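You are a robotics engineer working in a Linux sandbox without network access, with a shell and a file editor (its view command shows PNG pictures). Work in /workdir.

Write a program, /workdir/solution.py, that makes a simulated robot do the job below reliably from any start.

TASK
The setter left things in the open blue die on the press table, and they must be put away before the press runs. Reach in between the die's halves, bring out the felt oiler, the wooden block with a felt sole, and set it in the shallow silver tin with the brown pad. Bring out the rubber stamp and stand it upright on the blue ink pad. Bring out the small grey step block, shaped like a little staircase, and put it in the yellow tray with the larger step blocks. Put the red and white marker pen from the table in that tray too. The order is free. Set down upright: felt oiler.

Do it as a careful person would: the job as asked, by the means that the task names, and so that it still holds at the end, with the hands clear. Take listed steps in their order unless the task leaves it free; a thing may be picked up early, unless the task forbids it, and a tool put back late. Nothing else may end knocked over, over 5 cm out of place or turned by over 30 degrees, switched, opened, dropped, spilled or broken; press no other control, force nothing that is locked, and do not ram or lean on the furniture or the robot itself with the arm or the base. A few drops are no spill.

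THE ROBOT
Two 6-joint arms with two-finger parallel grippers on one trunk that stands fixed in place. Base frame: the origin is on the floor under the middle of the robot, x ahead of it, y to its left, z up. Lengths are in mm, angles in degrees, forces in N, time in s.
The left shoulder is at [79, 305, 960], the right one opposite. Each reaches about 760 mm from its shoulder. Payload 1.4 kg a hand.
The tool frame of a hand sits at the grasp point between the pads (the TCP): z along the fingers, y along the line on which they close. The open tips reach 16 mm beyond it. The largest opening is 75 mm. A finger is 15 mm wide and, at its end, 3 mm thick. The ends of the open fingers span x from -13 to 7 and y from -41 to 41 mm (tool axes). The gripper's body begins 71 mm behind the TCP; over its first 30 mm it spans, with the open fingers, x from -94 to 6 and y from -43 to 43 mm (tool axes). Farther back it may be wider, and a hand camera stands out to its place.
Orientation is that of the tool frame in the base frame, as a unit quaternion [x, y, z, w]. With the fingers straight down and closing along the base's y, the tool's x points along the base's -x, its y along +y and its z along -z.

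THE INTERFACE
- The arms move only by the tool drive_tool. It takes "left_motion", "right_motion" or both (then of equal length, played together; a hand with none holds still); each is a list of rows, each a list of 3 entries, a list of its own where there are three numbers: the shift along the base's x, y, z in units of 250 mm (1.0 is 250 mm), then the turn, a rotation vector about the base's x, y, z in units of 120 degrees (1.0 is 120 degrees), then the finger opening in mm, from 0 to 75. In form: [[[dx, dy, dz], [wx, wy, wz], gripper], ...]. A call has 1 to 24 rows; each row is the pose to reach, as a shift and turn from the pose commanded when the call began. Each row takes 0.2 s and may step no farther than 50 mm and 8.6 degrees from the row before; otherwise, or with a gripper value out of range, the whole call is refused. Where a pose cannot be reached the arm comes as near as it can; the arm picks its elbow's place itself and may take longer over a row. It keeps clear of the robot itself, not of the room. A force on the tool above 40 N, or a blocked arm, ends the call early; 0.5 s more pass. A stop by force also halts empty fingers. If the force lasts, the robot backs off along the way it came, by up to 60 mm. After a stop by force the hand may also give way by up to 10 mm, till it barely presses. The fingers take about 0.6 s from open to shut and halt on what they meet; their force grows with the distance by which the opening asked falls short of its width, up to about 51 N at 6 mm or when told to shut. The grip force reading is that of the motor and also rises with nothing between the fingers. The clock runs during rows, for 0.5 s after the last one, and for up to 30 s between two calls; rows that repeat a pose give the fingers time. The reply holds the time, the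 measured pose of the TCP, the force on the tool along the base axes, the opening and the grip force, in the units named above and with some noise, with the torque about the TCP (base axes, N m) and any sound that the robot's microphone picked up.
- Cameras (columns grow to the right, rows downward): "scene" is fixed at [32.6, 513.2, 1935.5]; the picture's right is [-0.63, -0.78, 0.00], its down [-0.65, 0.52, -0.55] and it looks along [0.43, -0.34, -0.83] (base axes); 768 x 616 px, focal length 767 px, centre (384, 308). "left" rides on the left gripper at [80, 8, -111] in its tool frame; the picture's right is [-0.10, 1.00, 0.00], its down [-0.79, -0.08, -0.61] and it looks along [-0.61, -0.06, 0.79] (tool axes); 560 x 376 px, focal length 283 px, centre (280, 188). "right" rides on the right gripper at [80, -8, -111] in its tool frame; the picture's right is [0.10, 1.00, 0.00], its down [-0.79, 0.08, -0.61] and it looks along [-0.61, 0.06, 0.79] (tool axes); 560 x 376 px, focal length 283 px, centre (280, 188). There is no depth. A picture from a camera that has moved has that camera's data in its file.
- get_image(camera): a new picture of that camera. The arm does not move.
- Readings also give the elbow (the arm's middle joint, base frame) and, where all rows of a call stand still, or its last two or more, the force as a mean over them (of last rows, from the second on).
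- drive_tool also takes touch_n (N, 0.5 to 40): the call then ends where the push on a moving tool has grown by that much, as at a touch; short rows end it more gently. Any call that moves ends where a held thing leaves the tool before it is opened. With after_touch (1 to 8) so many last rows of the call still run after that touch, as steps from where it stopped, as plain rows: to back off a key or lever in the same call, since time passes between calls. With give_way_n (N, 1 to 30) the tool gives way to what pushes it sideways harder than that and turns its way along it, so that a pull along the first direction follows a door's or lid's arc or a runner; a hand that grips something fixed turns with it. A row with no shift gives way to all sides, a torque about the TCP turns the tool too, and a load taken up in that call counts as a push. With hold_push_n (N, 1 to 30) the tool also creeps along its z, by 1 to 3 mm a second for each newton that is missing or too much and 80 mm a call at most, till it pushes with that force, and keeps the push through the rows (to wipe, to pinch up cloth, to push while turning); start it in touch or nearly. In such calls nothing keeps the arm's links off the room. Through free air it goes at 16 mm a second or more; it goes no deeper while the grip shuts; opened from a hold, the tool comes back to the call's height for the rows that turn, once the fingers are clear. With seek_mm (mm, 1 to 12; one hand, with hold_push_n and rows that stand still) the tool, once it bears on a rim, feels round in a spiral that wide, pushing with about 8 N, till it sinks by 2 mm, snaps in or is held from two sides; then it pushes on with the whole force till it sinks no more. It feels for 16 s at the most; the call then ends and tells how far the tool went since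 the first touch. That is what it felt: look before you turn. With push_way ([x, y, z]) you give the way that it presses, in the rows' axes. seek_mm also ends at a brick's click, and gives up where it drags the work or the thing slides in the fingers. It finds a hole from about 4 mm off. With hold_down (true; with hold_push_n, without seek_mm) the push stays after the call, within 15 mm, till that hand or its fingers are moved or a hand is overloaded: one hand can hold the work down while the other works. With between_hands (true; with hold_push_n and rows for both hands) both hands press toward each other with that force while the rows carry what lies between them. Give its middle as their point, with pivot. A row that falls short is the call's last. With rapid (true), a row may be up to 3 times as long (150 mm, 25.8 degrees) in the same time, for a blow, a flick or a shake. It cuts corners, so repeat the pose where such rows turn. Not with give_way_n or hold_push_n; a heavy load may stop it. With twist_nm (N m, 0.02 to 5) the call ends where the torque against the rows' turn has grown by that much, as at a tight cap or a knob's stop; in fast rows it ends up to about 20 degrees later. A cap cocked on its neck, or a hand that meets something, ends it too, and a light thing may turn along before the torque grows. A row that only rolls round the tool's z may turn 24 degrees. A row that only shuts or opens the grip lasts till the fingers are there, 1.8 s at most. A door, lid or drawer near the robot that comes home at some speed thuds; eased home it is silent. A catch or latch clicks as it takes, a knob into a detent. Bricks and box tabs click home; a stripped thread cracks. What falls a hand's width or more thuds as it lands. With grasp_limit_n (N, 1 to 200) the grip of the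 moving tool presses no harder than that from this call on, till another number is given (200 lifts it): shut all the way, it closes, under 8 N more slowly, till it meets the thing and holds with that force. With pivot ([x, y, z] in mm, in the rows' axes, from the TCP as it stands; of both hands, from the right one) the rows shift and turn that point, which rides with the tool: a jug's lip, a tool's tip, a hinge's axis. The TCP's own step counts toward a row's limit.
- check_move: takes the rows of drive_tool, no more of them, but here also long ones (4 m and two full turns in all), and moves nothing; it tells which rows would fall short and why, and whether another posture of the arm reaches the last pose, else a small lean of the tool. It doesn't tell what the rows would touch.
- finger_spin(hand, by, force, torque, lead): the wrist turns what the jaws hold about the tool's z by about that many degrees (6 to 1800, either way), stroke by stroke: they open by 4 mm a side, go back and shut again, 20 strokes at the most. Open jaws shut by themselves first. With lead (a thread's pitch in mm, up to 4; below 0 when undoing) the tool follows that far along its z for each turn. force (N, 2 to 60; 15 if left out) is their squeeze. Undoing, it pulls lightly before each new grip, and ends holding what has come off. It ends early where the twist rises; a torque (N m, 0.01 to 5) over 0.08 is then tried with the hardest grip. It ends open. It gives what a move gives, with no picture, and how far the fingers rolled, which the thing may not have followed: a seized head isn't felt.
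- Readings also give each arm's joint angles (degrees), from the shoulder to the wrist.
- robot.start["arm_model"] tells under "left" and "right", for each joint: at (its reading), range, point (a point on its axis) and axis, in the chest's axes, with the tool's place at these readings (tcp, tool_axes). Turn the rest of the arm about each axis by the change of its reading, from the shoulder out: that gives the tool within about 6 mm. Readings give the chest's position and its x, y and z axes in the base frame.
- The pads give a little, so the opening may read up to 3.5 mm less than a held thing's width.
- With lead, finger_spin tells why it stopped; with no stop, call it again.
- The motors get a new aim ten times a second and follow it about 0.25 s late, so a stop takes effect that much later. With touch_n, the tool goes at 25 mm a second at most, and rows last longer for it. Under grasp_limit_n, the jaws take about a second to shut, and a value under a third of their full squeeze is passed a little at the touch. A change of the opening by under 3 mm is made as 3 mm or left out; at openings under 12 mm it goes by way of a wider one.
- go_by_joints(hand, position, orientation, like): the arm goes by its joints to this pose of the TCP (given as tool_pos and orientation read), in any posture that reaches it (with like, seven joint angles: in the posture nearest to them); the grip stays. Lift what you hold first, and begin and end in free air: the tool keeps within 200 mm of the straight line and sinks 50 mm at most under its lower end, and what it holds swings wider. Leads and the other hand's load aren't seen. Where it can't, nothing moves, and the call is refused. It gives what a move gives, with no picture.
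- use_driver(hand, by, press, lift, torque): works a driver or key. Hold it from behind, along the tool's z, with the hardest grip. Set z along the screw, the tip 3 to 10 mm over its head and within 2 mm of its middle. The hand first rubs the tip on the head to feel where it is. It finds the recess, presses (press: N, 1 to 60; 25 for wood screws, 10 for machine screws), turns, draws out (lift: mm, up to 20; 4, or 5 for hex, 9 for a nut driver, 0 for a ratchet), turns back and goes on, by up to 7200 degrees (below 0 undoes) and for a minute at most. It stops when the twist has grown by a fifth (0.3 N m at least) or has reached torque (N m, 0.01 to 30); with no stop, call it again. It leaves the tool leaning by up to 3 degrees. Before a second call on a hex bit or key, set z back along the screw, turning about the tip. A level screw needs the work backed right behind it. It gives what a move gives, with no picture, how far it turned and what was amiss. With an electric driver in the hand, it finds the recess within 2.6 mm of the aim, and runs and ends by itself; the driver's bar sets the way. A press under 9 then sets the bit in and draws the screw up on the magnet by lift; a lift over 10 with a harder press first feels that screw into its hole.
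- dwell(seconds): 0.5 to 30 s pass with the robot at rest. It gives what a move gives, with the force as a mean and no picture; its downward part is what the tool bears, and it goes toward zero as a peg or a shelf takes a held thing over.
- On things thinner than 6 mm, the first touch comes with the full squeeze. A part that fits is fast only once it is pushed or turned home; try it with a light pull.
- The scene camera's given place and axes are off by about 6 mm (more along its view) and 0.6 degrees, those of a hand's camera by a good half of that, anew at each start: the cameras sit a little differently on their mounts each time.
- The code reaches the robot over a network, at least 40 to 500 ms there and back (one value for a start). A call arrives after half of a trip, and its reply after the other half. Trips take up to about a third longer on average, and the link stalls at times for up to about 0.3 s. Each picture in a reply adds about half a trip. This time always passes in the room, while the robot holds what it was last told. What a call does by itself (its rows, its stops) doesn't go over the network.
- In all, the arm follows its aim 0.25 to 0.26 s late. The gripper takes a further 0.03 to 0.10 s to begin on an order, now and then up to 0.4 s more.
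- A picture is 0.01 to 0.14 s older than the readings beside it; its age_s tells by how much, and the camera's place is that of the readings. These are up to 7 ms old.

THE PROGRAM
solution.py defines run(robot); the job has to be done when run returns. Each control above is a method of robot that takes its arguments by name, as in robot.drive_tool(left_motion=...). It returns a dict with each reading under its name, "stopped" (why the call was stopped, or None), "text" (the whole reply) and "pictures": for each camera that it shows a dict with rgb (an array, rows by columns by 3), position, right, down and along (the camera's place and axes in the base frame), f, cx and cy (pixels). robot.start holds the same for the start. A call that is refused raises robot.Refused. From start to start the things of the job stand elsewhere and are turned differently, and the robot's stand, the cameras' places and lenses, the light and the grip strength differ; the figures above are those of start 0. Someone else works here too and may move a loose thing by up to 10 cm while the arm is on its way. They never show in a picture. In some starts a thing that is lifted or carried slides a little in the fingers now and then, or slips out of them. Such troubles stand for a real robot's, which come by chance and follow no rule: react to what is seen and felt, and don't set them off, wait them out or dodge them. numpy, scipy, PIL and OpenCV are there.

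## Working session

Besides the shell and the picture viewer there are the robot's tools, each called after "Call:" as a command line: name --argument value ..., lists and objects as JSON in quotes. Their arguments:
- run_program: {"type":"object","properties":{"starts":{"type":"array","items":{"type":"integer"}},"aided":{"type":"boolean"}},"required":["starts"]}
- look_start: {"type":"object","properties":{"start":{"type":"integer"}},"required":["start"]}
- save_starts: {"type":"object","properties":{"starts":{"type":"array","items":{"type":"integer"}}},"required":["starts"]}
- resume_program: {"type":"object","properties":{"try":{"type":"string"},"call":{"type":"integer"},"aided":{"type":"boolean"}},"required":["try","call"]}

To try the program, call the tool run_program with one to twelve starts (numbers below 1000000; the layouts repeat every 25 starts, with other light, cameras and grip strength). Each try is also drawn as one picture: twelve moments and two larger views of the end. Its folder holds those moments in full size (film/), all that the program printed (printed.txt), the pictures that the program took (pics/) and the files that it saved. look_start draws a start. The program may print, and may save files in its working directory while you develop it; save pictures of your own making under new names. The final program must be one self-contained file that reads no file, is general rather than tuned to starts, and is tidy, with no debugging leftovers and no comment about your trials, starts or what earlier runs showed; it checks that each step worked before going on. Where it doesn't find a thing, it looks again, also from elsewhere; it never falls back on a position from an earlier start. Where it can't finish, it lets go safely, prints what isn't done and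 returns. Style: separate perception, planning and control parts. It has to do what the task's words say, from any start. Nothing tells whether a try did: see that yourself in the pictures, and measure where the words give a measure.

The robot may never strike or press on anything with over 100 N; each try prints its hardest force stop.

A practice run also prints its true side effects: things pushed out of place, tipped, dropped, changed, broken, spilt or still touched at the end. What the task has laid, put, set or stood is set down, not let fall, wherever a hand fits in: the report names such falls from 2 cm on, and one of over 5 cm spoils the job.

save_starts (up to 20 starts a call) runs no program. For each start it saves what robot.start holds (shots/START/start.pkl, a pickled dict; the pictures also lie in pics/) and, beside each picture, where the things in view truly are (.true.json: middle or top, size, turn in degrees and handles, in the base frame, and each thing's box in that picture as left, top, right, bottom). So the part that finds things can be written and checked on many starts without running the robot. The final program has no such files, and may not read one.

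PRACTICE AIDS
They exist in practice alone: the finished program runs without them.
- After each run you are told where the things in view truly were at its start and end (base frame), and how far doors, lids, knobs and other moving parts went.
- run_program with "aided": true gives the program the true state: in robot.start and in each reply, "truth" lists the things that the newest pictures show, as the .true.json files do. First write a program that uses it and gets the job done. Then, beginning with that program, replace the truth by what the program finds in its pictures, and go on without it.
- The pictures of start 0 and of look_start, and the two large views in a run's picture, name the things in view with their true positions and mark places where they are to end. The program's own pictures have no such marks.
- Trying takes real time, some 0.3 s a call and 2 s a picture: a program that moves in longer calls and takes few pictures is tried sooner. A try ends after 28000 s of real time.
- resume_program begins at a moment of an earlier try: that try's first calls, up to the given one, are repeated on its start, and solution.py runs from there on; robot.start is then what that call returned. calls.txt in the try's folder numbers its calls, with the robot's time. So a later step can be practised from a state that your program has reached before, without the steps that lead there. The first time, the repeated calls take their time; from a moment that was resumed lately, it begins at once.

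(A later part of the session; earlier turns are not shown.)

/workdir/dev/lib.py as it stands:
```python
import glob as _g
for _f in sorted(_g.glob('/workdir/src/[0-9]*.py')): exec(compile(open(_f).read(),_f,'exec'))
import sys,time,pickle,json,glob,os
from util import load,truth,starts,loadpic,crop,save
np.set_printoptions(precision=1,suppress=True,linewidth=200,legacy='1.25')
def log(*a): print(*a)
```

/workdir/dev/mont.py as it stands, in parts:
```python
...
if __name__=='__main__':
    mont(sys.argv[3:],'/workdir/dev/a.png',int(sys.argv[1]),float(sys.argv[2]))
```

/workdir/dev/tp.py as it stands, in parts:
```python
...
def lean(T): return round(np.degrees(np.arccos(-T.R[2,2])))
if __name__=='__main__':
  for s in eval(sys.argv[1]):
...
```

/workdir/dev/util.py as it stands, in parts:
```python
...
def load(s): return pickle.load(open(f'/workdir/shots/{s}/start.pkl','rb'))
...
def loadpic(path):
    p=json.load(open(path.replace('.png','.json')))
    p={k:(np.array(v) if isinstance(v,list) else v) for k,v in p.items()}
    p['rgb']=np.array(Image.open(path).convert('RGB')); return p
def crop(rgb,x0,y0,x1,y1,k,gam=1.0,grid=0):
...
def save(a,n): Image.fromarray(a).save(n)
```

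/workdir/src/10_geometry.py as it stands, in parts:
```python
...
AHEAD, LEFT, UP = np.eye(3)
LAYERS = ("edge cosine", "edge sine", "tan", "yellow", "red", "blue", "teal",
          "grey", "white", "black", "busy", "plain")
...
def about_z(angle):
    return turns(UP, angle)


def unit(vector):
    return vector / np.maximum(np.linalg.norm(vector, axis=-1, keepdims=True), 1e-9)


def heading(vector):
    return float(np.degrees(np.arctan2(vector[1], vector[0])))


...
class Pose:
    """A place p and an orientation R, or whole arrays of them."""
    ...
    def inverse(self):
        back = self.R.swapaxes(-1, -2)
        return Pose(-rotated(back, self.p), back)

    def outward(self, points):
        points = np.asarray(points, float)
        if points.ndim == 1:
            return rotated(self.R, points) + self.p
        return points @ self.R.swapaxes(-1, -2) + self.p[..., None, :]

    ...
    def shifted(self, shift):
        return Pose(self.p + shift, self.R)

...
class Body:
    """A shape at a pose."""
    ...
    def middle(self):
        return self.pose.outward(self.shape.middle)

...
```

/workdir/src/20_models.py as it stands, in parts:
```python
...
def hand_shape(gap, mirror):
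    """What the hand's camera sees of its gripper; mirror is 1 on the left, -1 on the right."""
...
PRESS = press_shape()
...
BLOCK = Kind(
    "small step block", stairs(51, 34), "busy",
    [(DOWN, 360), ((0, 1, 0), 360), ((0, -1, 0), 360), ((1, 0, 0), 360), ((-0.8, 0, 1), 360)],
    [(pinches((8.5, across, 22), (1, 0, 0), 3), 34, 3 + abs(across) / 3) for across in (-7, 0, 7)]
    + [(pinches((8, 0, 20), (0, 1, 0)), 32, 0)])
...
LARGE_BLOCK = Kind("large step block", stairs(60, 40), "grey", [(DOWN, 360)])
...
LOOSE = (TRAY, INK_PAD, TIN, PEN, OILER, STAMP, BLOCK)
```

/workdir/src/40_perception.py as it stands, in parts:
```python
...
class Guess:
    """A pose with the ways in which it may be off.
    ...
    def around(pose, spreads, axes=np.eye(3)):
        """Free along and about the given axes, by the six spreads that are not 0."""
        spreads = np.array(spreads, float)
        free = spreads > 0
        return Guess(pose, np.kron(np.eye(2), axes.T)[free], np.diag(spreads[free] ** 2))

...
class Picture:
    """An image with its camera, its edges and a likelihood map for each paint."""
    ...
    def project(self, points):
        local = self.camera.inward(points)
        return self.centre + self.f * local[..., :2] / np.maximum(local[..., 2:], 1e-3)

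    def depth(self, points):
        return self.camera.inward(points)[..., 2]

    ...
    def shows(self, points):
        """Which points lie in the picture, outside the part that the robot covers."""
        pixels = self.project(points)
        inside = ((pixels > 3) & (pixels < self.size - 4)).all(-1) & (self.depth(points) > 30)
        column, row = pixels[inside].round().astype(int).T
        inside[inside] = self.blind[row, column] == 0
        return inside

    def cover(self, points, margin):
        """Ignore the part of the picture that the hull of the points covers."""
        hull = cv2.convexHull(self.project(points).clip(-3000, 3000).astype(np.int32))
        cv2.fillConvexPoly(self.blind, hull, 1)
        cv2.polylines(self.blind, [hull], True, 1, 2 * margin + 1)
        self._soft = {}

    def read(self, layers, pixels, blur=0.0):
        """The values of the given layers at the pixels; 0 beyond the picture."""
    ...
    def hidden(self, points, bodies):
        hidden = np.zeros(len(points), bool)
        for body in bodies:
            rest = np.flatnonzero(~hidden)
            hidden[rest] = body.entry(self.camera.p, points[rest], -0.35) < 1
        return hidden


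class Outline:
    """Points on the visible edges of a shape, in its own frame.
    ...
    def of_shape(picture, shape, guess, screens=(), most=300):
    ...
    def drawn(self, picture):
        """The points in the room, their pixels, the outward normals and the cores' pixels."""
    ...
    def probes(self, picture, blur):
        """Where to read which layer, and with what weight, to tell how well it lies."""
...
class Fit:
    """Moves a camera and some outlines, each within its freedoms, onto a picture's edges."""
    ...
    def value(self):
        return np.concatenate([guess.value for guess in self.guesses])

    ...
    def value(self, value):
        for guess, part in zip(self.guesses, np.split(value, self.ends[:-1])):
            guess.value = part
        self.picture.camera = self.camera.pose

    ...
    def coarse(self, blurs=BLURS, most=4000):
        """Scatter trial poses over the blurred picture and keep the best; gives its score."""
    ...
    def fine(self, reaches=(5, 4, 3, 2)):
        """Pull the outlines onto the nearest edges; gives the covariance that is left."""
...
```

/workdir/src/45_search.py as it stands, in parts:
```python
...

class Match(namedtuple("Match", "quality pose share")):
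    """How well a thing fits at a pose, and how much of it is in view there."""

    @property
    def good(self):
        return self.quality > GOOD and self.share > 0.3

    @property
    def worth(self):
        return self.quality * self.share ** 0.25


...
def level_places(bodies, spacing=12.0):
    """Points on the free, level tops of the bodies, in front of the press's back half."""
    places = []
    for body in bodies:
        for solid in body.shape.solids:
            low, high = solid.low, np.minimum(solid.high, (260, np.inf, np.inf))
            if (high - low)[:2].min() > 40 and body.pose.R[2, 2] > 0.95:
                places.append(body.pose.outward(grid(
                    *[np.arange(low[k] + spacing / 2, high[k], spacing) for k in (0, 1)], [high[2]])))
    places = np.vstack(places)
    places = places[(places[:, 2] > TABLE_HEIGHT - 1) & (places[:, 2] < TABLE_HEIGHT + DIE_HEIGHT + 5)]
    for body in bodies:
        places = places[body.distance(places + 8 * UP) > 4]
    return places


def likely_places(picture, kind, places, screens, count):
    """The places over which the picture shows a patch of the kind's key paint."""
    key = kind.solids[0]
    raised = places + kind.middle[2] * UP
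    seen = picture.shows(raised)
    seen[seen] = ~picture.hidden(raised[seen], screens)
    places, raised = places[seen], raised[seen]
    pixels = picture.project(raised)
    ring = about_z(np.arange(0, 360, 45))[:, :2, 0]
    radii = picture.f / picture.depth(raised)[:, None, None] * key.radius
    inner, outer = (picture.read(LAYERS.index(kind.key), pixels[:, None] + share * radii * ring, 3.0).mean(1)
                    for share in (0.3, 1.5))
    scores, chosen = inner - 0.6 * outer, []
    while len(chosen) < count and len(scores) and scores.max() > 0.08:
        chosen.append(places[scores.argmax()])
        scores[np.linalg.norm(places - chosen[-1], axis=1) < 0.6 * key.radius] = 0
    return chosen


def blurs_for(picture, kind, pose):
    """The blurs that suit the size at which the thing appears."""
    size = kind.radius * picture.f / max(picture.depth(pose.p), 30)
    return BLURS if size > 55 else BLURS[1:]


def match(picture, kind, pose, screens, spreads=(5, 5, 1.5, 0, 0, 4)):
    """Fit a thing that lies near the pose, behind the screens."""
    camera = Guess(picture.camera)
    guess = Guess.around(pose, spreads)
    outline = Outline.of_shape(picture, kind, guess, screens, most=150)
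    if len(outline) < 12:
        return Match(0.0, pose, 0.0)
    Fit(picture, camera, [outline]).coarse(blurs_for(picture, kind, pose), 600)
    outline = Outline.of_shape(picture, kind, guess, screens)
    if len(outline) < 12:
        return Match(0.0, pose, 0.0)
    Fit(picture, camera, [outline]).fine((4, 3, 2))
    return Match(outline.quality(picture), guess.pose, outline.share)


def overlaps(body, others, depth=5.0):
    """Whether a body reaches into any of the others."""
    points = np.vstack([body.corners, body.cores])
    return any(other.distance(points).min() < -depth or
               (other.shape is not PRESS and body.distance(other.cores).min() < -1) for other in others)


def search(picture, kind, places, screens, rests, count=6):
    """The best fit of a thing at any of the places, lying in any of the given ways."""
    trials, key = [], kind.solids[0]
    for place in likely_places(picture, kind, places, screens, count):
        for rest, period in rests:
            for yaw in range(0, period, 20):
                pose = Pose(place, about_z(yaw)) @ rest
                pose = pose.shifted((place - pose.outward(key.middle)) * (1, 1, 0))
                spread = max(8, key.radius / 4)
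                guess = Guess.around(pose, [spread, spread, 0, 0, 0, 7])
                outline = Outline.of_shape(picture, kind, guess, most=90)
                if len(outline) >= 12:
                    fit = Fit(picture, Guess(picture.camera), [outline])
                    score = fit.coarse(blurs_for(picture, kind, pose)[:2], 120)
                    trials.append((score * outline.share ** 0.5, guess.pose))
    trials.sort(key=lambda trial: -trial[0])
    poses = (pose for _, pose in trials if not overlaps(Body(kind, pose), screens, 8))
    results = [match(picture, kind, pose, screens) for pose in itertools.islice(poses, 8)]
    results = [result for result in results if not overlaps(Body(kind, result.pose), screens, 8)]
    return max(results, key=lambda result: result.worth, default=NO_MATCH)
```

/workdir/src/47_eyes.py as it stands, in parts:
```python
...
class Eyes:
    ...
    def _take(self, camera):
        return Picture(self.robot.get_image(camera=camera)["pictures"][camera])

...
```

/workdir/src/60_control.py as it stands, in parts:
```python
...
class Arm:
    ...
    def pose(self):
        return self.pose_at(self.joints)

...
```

Call:
run_program --starts '[2]' --aided true

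```text
start 2: the program ran to its end; ended at 298 s after 99 calls; force stops 0; side effects: none; picture: runs/011_start2/film.png
truly, at the start (base frame, mm): felt oiler middle [687.0, 230.0, 1133.0], turned -90.0 degrees; oil tin top [381.0, 268.0, 904.0], turned -173.0 degrees; rubber stamp middle [690.0, 130.0, 1149.0], turned -90.0 degrees; ink pad top [382.0, 136.0, 914.0], turned -180.0 degrees; small step block middle [690.0, 20.0, 1127.0], turned -90.0 degrees; parts tray middle [400.0, -100.0, 937.0], turned -90.0 degrees; marker pen middle [536.0, 87.0, 909.0], turned 128.0 degrees; oil pad tin middle [381.0, 268.0, 908.0], turned -173.0 degrees; ink pad middle [382.0, 100.0, 908.0], turned -180.0 degrees; large step block middle [350.0, -138.0, 924.0], turned -91.0 degrees; clamp nut middle [612.0, 472.0, 946.0], turned -90.0 degrees; front die strap middle [612.0, 490.0, 928.0], turned -90.0 degrees; large step block middle [430.0, -138.0, 924.0], turned -83.0 degrees; large step block middle [350.0, -63.0, 924.0], turned -95.0 degrees; large step block middle [430.0, -63.0, 924.0], turned -81.0 degrees; front heel block middle [612.0, 555.0, 909.0], turned -90.0 degrees
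truly, at the end (base frame, mm): felt oiler middle [687.0, 230.0, 1133.0], turned -90.0 degrees; oil tin top [381.0, 268.0, 904.0], turned -173.0 degrees; rubber stamp middle [690.0, 130.0, 1149.0], turned -90.0 degrees; ink pad top [382.0, 136.0, 914.0], turned -180.0 degrees; small step block middle [674.0, -343.0, 917.0], turned -101.0 degrees; parts tray middle [400.0, -100.0, 937.0], turned -90.0 degrees; marker pen middle [403.0, -99.0, 912.0], turned 92.0 degrees; oil pad tin middle [381.0, 268.0, 908.0], turned -173.0 degrees
truly, parts that move: die lifter pad slides from 0 (shut) to 52 (open) mm: -0 at the start, -0 to -0 on the way, -0 at the end
d out of the fingers.
Trying again: the small step block slipped out of the fingers.
Trying again: the small step block slipped out of the fingers.
Trying again: the small step block slipped out of the fingers.
Trying again: the small step block slipped out of the fingers.
RESULT small step block False
Trying again: the small step block slipped out of the fingers.
Trying again: the small step block slipped out of the fingers.
Trying again: the small step block slipped out of the fingers.
Trying again: the small step block slipped out of the fingers.
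Trying again: the small step block slipped out of the fingers.
Trying again: the small step block slipped out of the fingers.
Trying again: the small step block slipped out of the fingers.
Trying again: the small step block slipped out of the fingers.
Trying again: the small step block slipped out of the fingers.
Trying again: the small step block slipped out of the fingers.
RESULT felt oiler False
Trying again: the small step block slipped out of the fingers.
Trying again: the small step block slipped out of the fingers.
Trying again: the small step block slipped out of the fingers.
Trying again: the small step block slipped out of the fingers.
Trying again: the small step block slipped out of the fingers.
Trying again: the small step block slipped out of the fingers.
Trying again: the small step block slipped out of the fingers.
Trying again: the small step block slipped out of the fingers.
Trying again: the small step block slipped out of the fingers.
Trying again: the small step block slipped out of the fingers.
RESULT rubber stamp False
Traceback (most recent call last):
  File "solution.py", line 1845, in run
    try: _run(_Spy(robot))
         ~~~~^^^^^^^^^^^^^
  File "solution.py", line 1801, in run
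    job.park(job.arms)
    ~~~~~~~~^^^^^^^^^^
  File "solution.py", line 1560, in park
    self.travel(arm, self.parking_joints(arm))
    ~~~~~~~~~~~^^^^^^^^^^^^^^^^^^^^^^^^^^^^^^^
  File "solution.py", line 1555, in travel
    arm.follow(path, 0.8 if arm.held else 1.0)
    ~~~~~~~~~~^^^^^^^^^^^^^^^^^^^^^^^^^^^^^^^^
  File "solution.py", line 1479, in follow
    if not self._drive(*poses[0].offset(poses[1:]), **options):
           ~~~~~~~~~~~^^^^^^^^^^^^^^^^^^^^^^^^^^^^^^^^^^^^^^^^
  File "solution.py", line 1458, in _drive
    raise Dropped(f"the {self.held.shape.name} slipped out of the fingers")
<run_path>.Dropped: the small step block slipped out of the fingers

cpu 103.488086127 real 401.2604854106903
```

```bash
cd /workdir; d=$(ls -d runs/* | tail -1); echo $d; grep -v "  see \|large" $d/log.txt | cut -c1-260 | head -150
```

```text
runs/011_start2
[2 0s] mount left [-3.7 -3.5 -2.5  0.1 -0.1 -0. ] 0.79
[5 8s] mount left [-2.5 -3.9 -2.3  0.1 -0.1 -0. ] 0.77
[7 8s] mount right [ 0.9  2.9  5.1 -0.1  0.   0. ] 0.71
[10 17s] mount right [ 0.9  2.4  4.8 -0.   0.1  0. ] 0.73
[12 17s]   miss yellow tray 0.0 0.0
[12 17s]   miss ink pad 0.0 0.0
[12 17s]   miss oil tin 0.0 0.0
[12 17s]   miss marker pen 0.0 0.0
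[12 17s]   miss felt oiler 0.0 0.0
[12 17s]   miss rubber stamp 0.0 0.0
[15 44s]   register 0.62 264 [ 0.2  0.  -0.1  1.1  0.2 -2.   4.6  1.7  1.1]
[15 44s]   view left True err [ 0.3  0.  -0.1  1.1  0.2 -1.9  4.6  1.3  1.2] [('tray', [9.0, -1.0, -0.0]), ('pen', [1.0, 0.0, -1.0])]
[15 44s] PLAN marker pen 0 left 29.7 [ 405.4 -100.9  904.4] [ 24.6  33.7  79.5  31.3  82.2 -27.9] [ 48.3  36.5  73.4  37.3  73.6 -40.8]
[17 55s]   register 0.78 182 [-0.4 -0.3  0.6 -0.3 -0.   0.4  0.2  1.5  0.4]
[17 55s]   view left True err [-0.3 -0.3  0.7  0.4  0.2 -1.6  3.9  2.2  1.3] [('tray', [13.0, 3.0, 4.0]), ('pen', [2.0, 3.0, -1.0])]
[19 59s]   settled [-0.2  0.9 -0.9] [0.2 0.4 0. ]
[20 61s]   settled [ 1.5 -1.5  2. ] [-0.1 -0.7  0.1]
[21 62s]   feel True 1.6 [-2.2  2.1  3.5]
[21 62s]   grip marker pen tool [540.6  84.5 921.6] true (array([536.,  87., 909.]), 128.0, 0) force [-2.2  2.1  3.5]
[22 64s]   gap 15.6 18
[26 69s]   grip 0.93 0.91 1 [-2.1 -0.9  3. ] [-0.7 -1.5 -0.6]
[26 69s]   register 0.88 184 [ 0.1 -0.3  0.6 -0.3  0.   0.1 -0.6  0.5  0.5]
[26 69s]   view left True err [-0.3 -0.5  1.2  0.1  0.2 -1.7  3.4  2.5  1.5] [('tray', [10.0, 5.0, 4.0])]
[26 69s]   placing 20.3 [406.1 -94.8 908.8] 0
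[29 82s]   grip 0.89 0.94 1 [-0.5  0.2  0.4] [-0.  -0.2  0.3]
[29 82s]   register 0.41 217 [ 0.7  0.6 -0.7 -0.1  0.9 -0.2 -0.2  6.3 -1.8]
[29 82s]   view left False err [-0.3 -0.5  1.2  0.1 -0.  -1.6  3.3  2.3  1.5] [('tray', [1.0, 4.0, 7.0])]
[29 82s]   placing 22.0 [392.8 -96.  911.6] 0
[31 92s]   settled [0.8 1.1 1.2] [-0.6 -0.1  0.1]
[32 95s]   feel True -2.7 [ 4.2 -5.3  2.3]
[32 95s]   release marker pen tool [ 394.  -104.2  930.2] true (array([ 395., -100.,  917.]), 92.0, 2) force [ 4.2 -5.3  2.3]
[40 124s]   register 0.65 252 [-0.9  0.1 -0.3  0.4 -2.   1.1  2.5 -0.7  0.7]
[40 124s]   miss oil tin 0.44 1.0
[40 124s]   view right True err [-0.9  0.1 -0.3  0.3 -2.   1.1  2.2 -0.8  0.6] [('tray', [-0.0, 0.0, 7.0]), ('pad', [2.0, 0.0, 0.0]), ('pen', [-4.0, -4.0, 9.0])]
[40 124s] RESULT marker pen True
[42 133s]   register 0.67 291 [ 0.8 -0.1  0.6 -0.2 -0.2 -0.1  2.7 -0.3  1.1]
[42 133s]   miss small step block 0.0 0.0
[42 133s]   view right True err [-0.1 -0.   0.4  0.1 -2.2  1.1  5.1 -1.1  1.7] [('oiler', [6.0, 12.0, -0.0]), ('stamp', [5.0, 6.0, 1.0]), ('block', [61.0, 29.0, -1.0])]
[42 133s] SETBACK no grip brings the small step block to the yellow tray
[44 145s]   register 0.7 262 [-0.  -0.   0.   0.1 -0.1  0.   0.8  0.1 -0. ]
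[44 145s]   miss small step block 0.42 0.94
[44 145s]   view right True err [-0.1 -0.1  0.4  0.2 -2.4  1.1  6.6 -0.9  1.6] [('oiler', [2.0, 8.0, 0.0]), ('stamp', [5.0, 7.0, 1.0])]
[49 174s]   register 0.74 254 [-0.2  0.   0.   0.1 -0.  -1.2 -1.4 -5.2  0.9]
[49 174s]   miss small step block 0.3 1.0
[49 174s]   view left True err [-0.5 -0.4  1.2  0.2 -0.  -2.8  2.  -3.2  2.7] [('oiler', [9.0, 10.0, 1.0]), ('stamp', [5.0, 4.0, -1.0]), ('block', [-10.0, 100.0, -7.0])]
[49 174s] SETBACK no grip brings the small step block to the yellow tray
[52 184s]   register 0.77 219 [ 0.1 -0.2 -0.2  0.3 -0.2 -0.1 -0.4 -0.9 -0.7]
[52 184s]   miss small step block 0.47 0.91
[52 184s]   view left True err [-0.4 -0.6  1.1  0.4 -0.2 -2.9  1.6 -4.1  2.3] [('oiler', [7.0, 5.0, -0.0]), ('stamp', [7.0, 3.0, 0.0]), ('block', [5.0, 3.0, 0.0])]
[52 184s] PLAN small step block 0 right 43.4 [460.9 -87.9 924.7] [ 33.8  49.8  46.8 -10.1 119.8  -1.7] [ 29.8  23.3  88.3  39.  105.7  25.6]
[58 214s]   register 0.55 223 [-0.  -0.3  1.2 -0.6  0.3  0.3 -1.9 -4.1  2.4]
[58 214s]   view right True err [-0.2 -0.5  1.6 -0.3 -2.2  1.4  4.8 -4.9  3.9] [('stamp', [4.0, 6.0, 2.0]), ('block', [3.0, 2.0, 1.0])]
[63 223s]   settled [-0.3 -0.3  3.1] [-0.1 -0.3  0.1]
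[65 226s]   settled [ 0.5 -0.4 -1.9] [-0.1  0.2  0. ]
[65 226s]   grip small step block tool [ 686.2   13.4 1134.4] true (array([ 690.,   20., 1127.]), -90.0, 0) force [-8.1 -3.7 -2.3]
[66 228s]   gap 34.0 34
[70 232s]   grip 0.83 0.94 6 [-18.2   0.8 -35.6] [ 0.6 53.3 -0.5]
[70 232s]   register 0.45 259 [ 0.   0.3  0.1 -0.   0.4  0.  -1.3 -0.8  0.7]
[70 232s]   view right True err [-0.1 -0.2  1.6 -0.3 -1.9  1.4  3.8 -5.4  4.4] [('stamp', [3.0, 4.0, 1.0])]
[70 232s] SETBACK there is no room to set the small step block down
[72 245s]   ! stopped in row 9 (right hand): the held thing left the tool; the commanded pose is now the measured one None [] [ 0.3  0.8 -0.4] 0.0
[72 245s] SETBACK the small step block slipped out of the fingers
[73 250s] SETBACK the small step block slipped out of the fingers
[74 255s] SETBACK the small step block slipped out of the fingers
[75 259s] SETBACK the small step block slipped out of the fingers
[76 260s] SETBACK the small step block slipped out of the fingers
[77 262s] SETBACK the small step block slipped out of the fingers
[78 263s] SETBACK the small step block slipped out of the fingers
[78 263s] RESULT small step block False
[79 265s] SETBACK the small step block slipped out of the fingers
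[80 267s] SETBACK the small step block slipped out of the fingers
[81 268s] SETBACK the small step block slipped out of the fingers
[82 270s] SETBACK the small step block slipped out of the fingers
[83 271s] SETBACK the small step block slipped out of the fingers
[84 273s] SETBACK the small step block slipped out of the fingers
[85 275s] SETBACK the small step block slipped out of the fingers
[86 276s] SETBACK the small step block slipped out of the fingers
[87 278s] SETBACK the small step block slipped out of the fingers
[88 279s] SETBACK the small step block slipped out of the fingers
[88 279s] RESULT felt oiler False
[89 281s] SETBACK the small step block slipped out of the fingers
[90 283s] SETBACK the small step block slipped out of the fingers
[91 284s] SETBACK the small step block slipped out of the fingers
[92 286s] SETBACK the small step block slipped out of the fingers
[93 288s] SETBACK the small step block slipped out of the fingers
[94 289s] SETBACK the small step block slipped out of the fingers
[95 291s] SETBACK the small step block slipped out of the fingers
[96 293s] SETBACK the small step block slipped out of the fingers
[97 294s] SETBACK the small step block slipped out of the fingers
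[98 296s] SETBACK the small step block slipped out of the fingers
[98 296s] RESULT rubber stamp False
[99 298s] cpu 103.488086127 real 401.2604854106903
```

```bash
cd /workdir/dev; cat > vw.py <<'E'
# usage: vw.py run n1,n2,.. [cols] [scale] [overlay]
from lib import *
from PIL import Image
SH={k.name:k for k in (*LOOSE,LARGE_BLOCK,PRESS)}
def rundir(r): return glob.glob(f'/workdir/runs/{int(r):03d}_*')[0]
def views(r): return pickle.load(open(rundir(r)+'/views.pkl','rb'))
def handfiles(r): return sorted(f for f in glob.glob(rundir(r)+'/pics/*.png') if not os.path.basename(f).startswith('000'))
def picof(r,v):
    calls=[l for l in open(rundir(r)+'/calls.txt')]
    k=sum('get_image' in l for l in calls if l.split()[0].rstrip(':.').isdigit() and int(l.split()[0].rstrip(':.'))<=v['n'])
    f=handfiles(r)[k-1]; assert v['side'] in f,(f,v['side'])
    d=loadpic(f); p=Picture(d); p.camera=Pose(*v['camera']); return d,p
def draw(r,v,k=1.0,ov=1):
    d,p=picof(r,v); a=((d['rgb']/255.)**.75*255).astype(np.uint8); a=cv2.resize(a,None,fx=k,fy=k,interpolation=cv2.INTER_CUBIC)
    B=[Body(SH[n],Pose(pp,R)) for n,pp,R in v['bodies']]
    if v['held']: B.append(Body(SH[v['held'][0]],p.camera@Pose(*v['mount']).inverse()@Pose(*v['held'][1:])))
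    for b in B if ov else []:
        o=Outline.of_shape(p,b.shape,Guess(b.pose),[c for c in B if c is not b],most=400)
        if len(o):
            c=(0,255,0) if b.shape.name in v['seen'] else (255,0,255) if v['held'] and b is B[-1] else (255,160,0)
            for u in o.drawn(p)[1]: cv2.circle(a,tuple(((u+.5)*k).astype(int)),0 if k<1.3 else 1,c,-1)
    a=np.ascontiguousarray(a[::-1,::-1]); cv2.putText(a,str(v['n']),(5,18),0,.6,(255,255,0)); return a
if __name__=='__main__':
    r=sys.argv[1]; V={v['n']:v for v in views(r)}; ns=eval('['+sys.argv[2]+']'); cols=int(sys.argv[3]) if len(sys.argv)>3 else 2
    k=float(sys.argv[4]) if len(sys.argv)>4 else 1.; ov=int(sys.argv[5]) if len(sys.argv)>5 else 1
    ims=[draw(r,V[n],k,ov) for n in ns]; ims+=[0*ims[0]]*(-len(ims)%cols)
    save(np.vstack([np.hstack(ims[i:i+cols]) for i in range(0,len(ims),cols)]),'/workdir/dev/a.png')
E
head -20 ../runs/011_start2/calls.txt | cut -c1-150; python vw.py 11 42,49,52,58,70,29 2 1.3 1
```

```text
1 1.6 s dwell
2 1.8 s get_image
3 7.5 s drive_tool
4 9.1 s dwell
5 9.2 s get_image
6 11.3 s dwell
7 11.4 s get_image
8 16.8 s drive_tool
9 18.5 s dwell
10 18.6 s get_image
11 19.1 s get_image
12 22.3 s get_image
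13 39.8 s drive_tool
14 43.7 s drive_tool
15 43.8 s get_image
16 54.9 s drive_tool
17 55.1 s get_image
18 57.6 s drive_tool
19 59.0 s drive_tool
20 60.9 s drive_tool
```

View /workdir/dev/a.png

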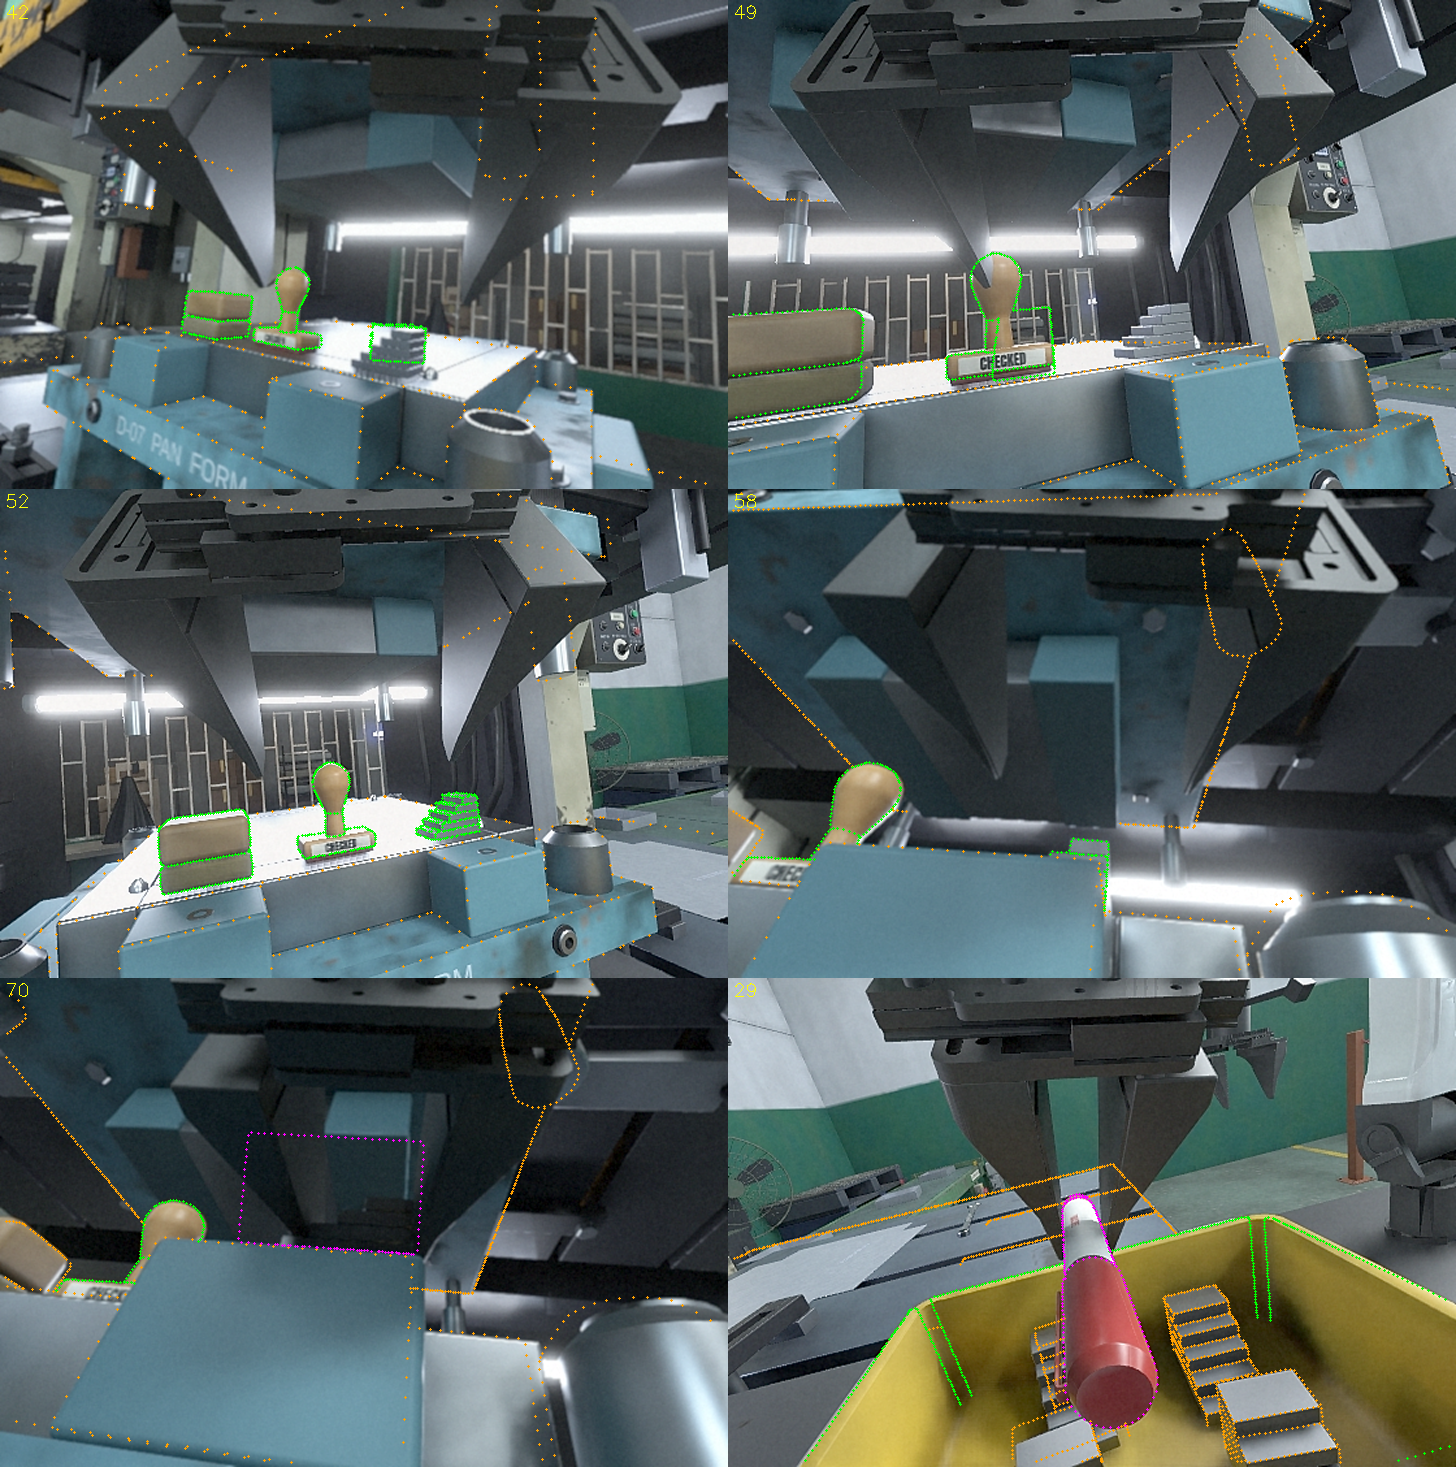

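```bash
cd /workdir/dev; sed -n 58,74p ../runs/011_start2/calls.txt; ls ../runs/011_start2/film; python - <<'E'
from vw import *
for v in views(11):
    if v['n']>=58: print(v['n'],v['gap'],v['truth'].get('small step block'))
E
python - <<'E'
import json
for t in json.load(open('/workdir/shots/2/pics/000_scene.true.json'))['things']:
    if 'step' in t['name']: print(t)
E
```

```text
58 214.1 s get_image
59 216.8 s drive_tool
60 218.2 s drive_tool
61 219.7 s drive_tool
62 221.1 s drive_tool
63 222.6 s drive_tool
64 224.4 s drive_tool
65 225.9 s drive_tool
66 228.3 s drive_tool
67 230.2 s drive_tool
68 232.4 s drive_tool
69 232.5 s get_image
70 232.9 s get_image
71 237.8 s drive_tool
72 244.9 s drive_tool
73 250.1 s drive_tool
74 254.6 s drive_tool
00_0s.png
01_17s.png
02_40s.png
03_61s.png
04_90s.png
05_110s.png
06_145s.png
07_169s.png
08_208s.png
09_232s.png
10_273s.png
11_298s.png
58 69.9 (array([ 690.,   20., 1127.]), -90.0, 0)
70 33.8 (array([ 638.,   20., 1126.]), -88.0, 2)
{'name': 'small step block', 'centre': [690.0, 20.0, 1127.0], 'size': [51.0, 32.0, 34.0], 'yaw': -90.0, 'tilt': 0, 'foot_top_z': [1110.0, 1144.0], 'box': [523, 173, 573, 210]}
{'name': 'large step block', 'centre': [350.0, -138.0, 924.0], 'size': [60.0, 32.0, 40.0], 'yaw': -91.0, 'tilt': 0, 'foot_top_z': [904.0, 944.0], 'box': [500, 492, 555, 536]}
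{'name': 'large step block', 'centre': [430.0, -138.0, 924.0], 'size': [60.0, 32.0, 40.0], 'yaw': -83.0, 'tilt': 0, 'foot_top_z': [904.0, 944.0], 'box': [525, 444, 579, 482]}
{'name': 'large step block', 'centre': [350.0, -63.0, 924.0], 'size': [60.0, 32.0, 40.0], 'yaw': -95.0, 'tilt': 0, 'foot_top_z': [904.0, 944.0], 'box': [450, 465, 503, 510]}
{'name': 'large step block', 'centre': [430.0, -63.0, 924.0], 'size': [60.0, 32.0, 40.0], 'yaw': -81.0, 'tilt': 0, 'foot_top_z': [904.0, 944.0], 'box': [476, 419, 528, 455]}
```

View /workdir/runs/011_start2/film.png

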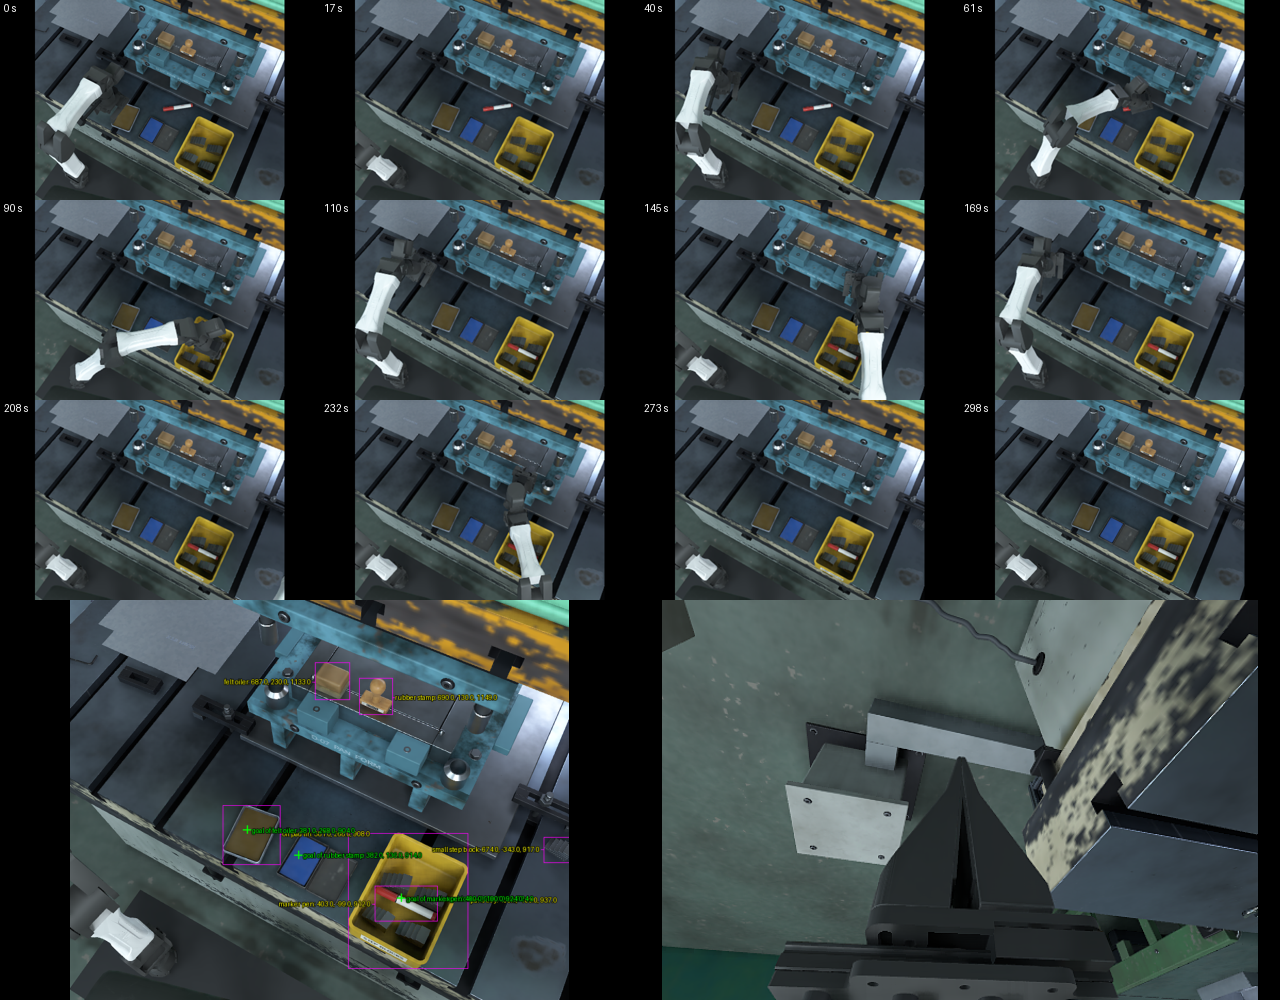

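```bash
cd /workdir/dev; python - <<'E'
from vw import *
for v in views(11):
    if v['n']>=58:
        d,p=picof(11,v); C=Pose(d['position'],np.array([d[k] for k in('right','down','along')]).T); M=Pose(*v['mount'])
        T=C@M.inverse(); T2=p.camera@M.inverse()
        print(v['n'],'stated',T.p,np.degrees(np.arccos(-T.R[2,2])),'fit',T2.p,np.degrees(np.arccos(-T2.R[2,2])))
E
cat ctl.py | head -60
```

```text
58 stated [ 618.7   -1.2 1151.7] 92.97807983665892 fit [ 624.2    0.1 1154.1] 92.4368584269118
70 stated [ 626.4    9.7 1130.8] 91.31279263891524 fit [ 631.9   10.3 1129.7] 90.41597948206663
import pickle,time
np.set_printoptions(precision=1,suppress=True,linewidth=200)
def rv(R): return np.degrees(Rot.from_matrix(R).as_rotvec())
def rm(v): return Rot.from_rotvec(np.radians(v)).as_matrix()
class Rig:
    def __init__(s,robot):
        s.r=robot; s.last=robot.start; s.gap={h:min(75,robot.start[h+'_finger_gap']) for h in('left','right')}
        s.cmd={h:s.pose(h) for h in('left','right')}
        s.log=[]
    def pose(s,h):
        return np.array(s.last[h+'_tool_pos'],float),Rot.from_quat(s.last[h+'_orientation']).as_matrix()
    def keep(s,r,tag=''):
        s.last={**s.last,**r}
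        s.log.append((tag,r)); return r
    def go(s,h,p=None,R=None,gap=None,step=40,rstep=7,tag='',hold=0,smooth=True,**kw):
        p0,R0=s.cmd[h]
        p=p0 if p is None else np.array(p,float); R=R0 if R is None else R
        if gap is not None: s.gap[h]=gap
        d=p-p0; w=rv(R@R0.T)
        n=max(2,int(np.ceil(max(np.linalg.norm(d)/step,np.linalg.norm(w)/rstep)*1.57)))
        u=(1-np.cos(np.pi*np.arange(n+1)/n))/2 if smooth else np.arange(n+1)/n
        i=0
        while i<n:
            m=min(24-hold,n-i)
            rows=[[list(d*(u[i+k]-u[i])/250),list(w*(u[i+k]-u[i])/120),s.gap[h]] for k in range(1,m+1)]
            rows+=[rows[-1]]*hold
            r=s.keep(s.r.drive_tool(**{h+'_motion':rows},**kw),tag); i+=m
            short='out of reach' in r['text']
            if short: print([l for l in r['text'].split('\n') if 'out of reach' in l])
            if r['stopped'] or short: break
        s.cmd[h]=(p,R)
        q,Q=s.pose(h)
        if r['stopped'] or short: s.cmd[h]=(q,Q)
        print(tag,h,'t',r['time_s'],'cmd',p,'err',q-p,rv(Q@R.T),'F',r[h+'_contact_force'],'gap',r[h+'_finger_gap'],r[h+'_gripper_force'],'q',r[h+'_joint angles'],r['stopped'],r.get('sound',''))
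        return r
    def pic(s,c,tag=''):
        r=s.r.get_image(camera=c); s.keep(r,tag); return r['pictures'][c]
    def dump(s): pickle.dump(s.log,open('log.pkl','wb'))

    def probe(s,h,n=4,name='felt oiler',dt=.5):
        for i in range(n):
            r=s.keep(s.r.dwell(seconds=dt),'probe'); p,R=s.pose(h)
            T=[t for t in r['truth'] if t['name']==name]
            if T: print('    ',r['time_s'],'read-cmd',p-s.cmd[h][0],rv(R@s.cmd[h][1].T),'obj-read',np.array(T[0]['centre'])-p,T[0]['tilt'],T[0]['yaw'],'F',r[h+'_contact_force'])
```

```bash
cd /workdir; cat > dev/ed.py <<'E'
def sub(f,a,b):
    f='/workdir/src/'+f if '/' not in f else f
    s=open(f).read(); assert s.count(a)==1,(f,s.count(a),a); open(f,'w').write(s.replace(a,b,1))
def between(f,a,b,new):
    f='/workdir/src/'+f if '/' not in f else f
    s=open(f).read(); i=s.index(a); j=s.index(b,i) if b else len(s); open(f,'w').write(s[:i]+new+s[j:])
E
cd dev; python - <<'E'
from ed import *
f='45_search.py'
sub(f,'''class Match(namedtuple("Match", "quality pose share")):
    """How well a thing fits at a pose, and how much of it is in view there."""''','''class Match(namedtuple("Match", "quality pose share rise", defaults=[0.0])):
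    """How well a thing fits at a pose, how much of it is in view, and how much higher it seems."""''')
sub(f,'(260, np.inf, np.inf))','(200, np.inf, np.inf))')
sub(f,'in front of the press\'s back half','as far into the press as a hand can reach')
between(f,'def likely_places(','def blurs_for(','''def sight_spreads(picture, place, spread):
    """Level axes along and across the line of sight, and how loosely a picture fixes each."""
    sight = unit(place - picture.camera.p)
    return about_z(heading(sight)), spread / np.array([max(-sight[2], 0.4), 1.0])


def likely_places(picture, kind, places, screens, count):
    """The places over which the picture shows a patch of the kind's key paint."""
    key = kind.solids[0]
    raised = places + kind.middle[2] * UP
    seen = picture.shows(raised)
    seen[seen] = ~picture.hidden(raised[seen], screens)
    places, raised = places[seen], raised[seen]
    pixels = picture.project(raised)
    ring = about_z(np.arange(0, 360, 45))[:, :2, 0]
    radii = picture.f / picture.depth(raised)[:, None, None] * key.radius
    inner, outer = (picture.read(LAYERS.index(kind.key), pixels[:, None] + share * radii * ring, 3.0).mean(1)
                    for share in (0.3, 1.5))
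    scores, chosen = inner - 0.6 * outer, []
    while len(chosen) < count and len(scores) and scores.max() > 0.08:
        chosen.append(places[scores.argmax()])
        axes, reach = sight_spreads(picture, chosen[-1], 0.6 * key.radius)
        scores[np.linalg.norm(((places - chosen[-1]) @ axes)[:, :2] / reach, axis=1) < 1] = 0
    return chosen


''')
between(f,'def match(','def overlaps(','''def fitted(picture, kind, guess, screens):
    """Move the guess onto the thing in the picture; gives the quality and the share in view."""
    camera = Guess(picture.camera)
    outline = Outline.of_shape(picture, kind, guess, screens, most=150)
    if len(outline) >= 12:
        Fit(picture, camera, [outline]).coarse(blurs_for(picture, kind, guess.pose), 600)
        outline = Outline.of_shape(picture, kind, guess, screens)
    if len(outline) < 12:
        return 0.0, 0.0
    Fit(picture, camera, [outline]).fine((4, 3, 2))
    return outline.quality(picture), outline.share


def match(picture, kind, pose, screens):
    """Fit a thing that rests near the pose and at its height, behind the screens."""
    axes, spreads = sight_spreads(picture, pose.p, 4.0)
    guess = Guess.around(pose, [*spreads, 2, 0, 0, 4], axes)
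    quality, share = fitted(picture, kind, guess, screens)
    return Match(quality, guess.pose.shifted(-guess.value[2] * UP), share, guess.value[2])


''')
sub(f,'''        for rest, period in rests:
''','''        axes, spreads = sight_spreads(picture, place, max(8, key.radius / 4))
        for rest, period in rests:
''')
sub(f,'''                spread = max(8, key.radius / 4)
                guess = Guess.around(pose, [spread, spread, 0, 0, 0, 7])''','''                guess = Guess.around(pose, [*spreads, 0, 0, 0, 7], axes)''')
sub(f,"blurs_for(picture, kind, pose)[:2], 120)","blurs_for(picture, kind, pose)[:2], 160)")
E
cat > t.py <<'E'
from vw import *
def scene(r,n):
    v=[v for v in views(r) if v['n']==n][0]; d,p=picof(r,v); M=Pose(*v['mount']); cam=p.camera; p.camera=M
    for s in hand_shape(v['gap'],1 if v['side']=='left' else -1).solids: p.cover(s.points,3)
    p.camera=cam
    return v,p,[Body(SH[n],Pose(pp,R)) for n,pp,R in v['bodies']]
if __name__=='__main__':
  for n in (42,44,49,52):
    v,p,B=scene(11,n); S=[b for b in B if b.shape is not BLOCK]; pl=level_places(S); t0=time.time()
    print(n,p.camera.p,np.array(likely_places(p,BLOCK,pl,S,10)).round().tolist())
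    m=match(p,BLOCK,Pose([694,24,1110],about_z(-90)),S); print('  true',m.quality,m.share,m.pose.p)
    m=search(p,BLOCK,pl,S,BLOCK.rests[:1],10); print('  found',m.quality,m.share,m.pose.p,heading(m.pose.R[:,0]),time.time()-t0)
E
export OMP_NUM_THREADS=1 OPENBLAS_NUM_THREADS=1; timeout 300 python t.py
```

```text
42 [ 421.4 -116.9 1171.1] [[796.0, 42.0, 1110.0], [663.0, 137.0, 1110.0], [743.0, 984.0, 900.0], [619.0, 404.0, 920.0], [614.0, 48.0, 1108.0], [736.0, 17.0, 1110.0], [664.0, 89.0, 1110.0], [791.0, 973.0, 900.0], [771.0, 186.0, 1110.0], [735.0, 137.0, 1110.0]]
  true 0.5798069265226512 0.8990825688073395 [ 698.9   26.8 1110. ]
  found 0.6014379885847991 0.8946135831381733 [ 784.4 1012.   900. ] -52.652667910086805 2.59028959274292
44 [ 472.1 -107.3 1133.5] [[784.0, 30.0, 1110.0], [701.0, -7.0, 1110.0], [655.0, -81.0, 1110.0], [736.0, 17.0, 1110.0], [663.0, 137.0, 1110.0], [665.0, -31.0, 1110.0], [737.0, -7.0, 1110.0], [773.0, -42.0, 1110.0], [699.0, 185.0, 1110.0], [614.0, 36.0, 1108.0]]
  true 0.5550421787815188 0.9604651162790697 [ 693.5   24.  1110. ]
  found 0.5458291231788074 0.9242761692650334 [ 625.9   67.  1108.3] -46.73746238575503 2.082458972930908
49 [ 450.2  167.9 1136.2] [[663.0, 137.0, 1110.0], [626.0, 12.0, 1108.0], [796.0, 66.0, 1110.0], [760.0, 102.0, 1110.0], [753.0, -395.0, 900.0], [664.0, 113.0, 1110.0], [748.0, 78.0, 1110.0], [795.0, 186.0, 1110.0], [736.0, 5.0, 1110.0], [785.0, -18.0, 1110.0]]
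  true 0.74622089701526 1.0 [ 695.1   22.8 1110. ]
  found 0.7422483059295253 1.0 [ 696.9   21.6 1110. ] -89.50365652386422 2.2989940643310547
52 [ 383.9  215.6 1195.8] [[663.0, 137.0, 1110.0], [736.0, 5.0, 1110.0], [688.0, 41.0, 1110.0], [695.0, -208.0, 920.0], [715.0, 346.0, 1059.0], [680.0, -240.0, 900.0], [659.0, -208.0, 920.0], [773.0, -30.0, 1110.0], [729.0, -324.0, 900.0], [728.0, -252.0, 900.0]]
  true 0.6819107173371735 0.8936170212765957 [ 696.    22.4 1110. ]
  found 0.6528263788259971 1.0 [ 695.5   21.7 1110. ] -79.37434888851226 2.1425390243530273
```

```bash
cd /workdir/dev; cp t.py sc.py; cat > t.py <<'E'
from sc import *
ims=[];ims2=[]
for n in (42,44,49,52):
    v,p,B=scene(11,n); S=[b for b in B if b.shape is not BLOCK]; d,_=picof(11,v)
    g=Guess.around(Pose([694,24,1110],about_z(-90)),[8,4,2,0,0,4]); q=fitted(p,BLOCK,g,S); o=Outline.of_shape(p,BLOCK,g,S)
    c=p.project(g.pose.outward(BLOCK.middle)).astype(int); x0,y0=c-(42,34); k=5
    a=crop(d['rgb'],x0,y0,x0+84,y0+68,k); b=a.copy()
    _,px,nm,_=o.drawn(p); L,P,W=o.probes(p,1.5); e=(p.read(L[:2],P[:2])*W[:2]).sum(0)
    for u,ee in zip(px,e): cv2.circle(b,tuple(((u-(x0,y0)+.5)*k).astype(int)),2,(int(255*(1-max(ee,0))),int(255*max(ee,0)),0),-1)
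    print(n,q,p.grain,p.read(L[2:4],P[2:4]).mean(),e.clip(0).mean())
    ims.append(a[::-1,::-1]); ims2.append(b[::-1,::-1])
save(np.vstack([np.hstack(ims),np.hstack(ims2)]),'a.png')
E
export OMP_NUM_THREADS=1 OPENBLAS_NUM_THREADS=1; timeout 300 python t.py
```

```text
42 (0.5639749920847253, 0.9862068965517241) 0.05922789 1.0 0.4368072709806861
44 (0.5258152294155568, 0.9601873536299765) 0.054548457 0.9992448 0.47530270592700025
49 (0.7423065256287668, 1.0) 0.049351163 0.9852197 0.5636010796348079
52 (0.6848564712749043, 1.0) 0.05077763 0.9767391 0.5308299044301619
```

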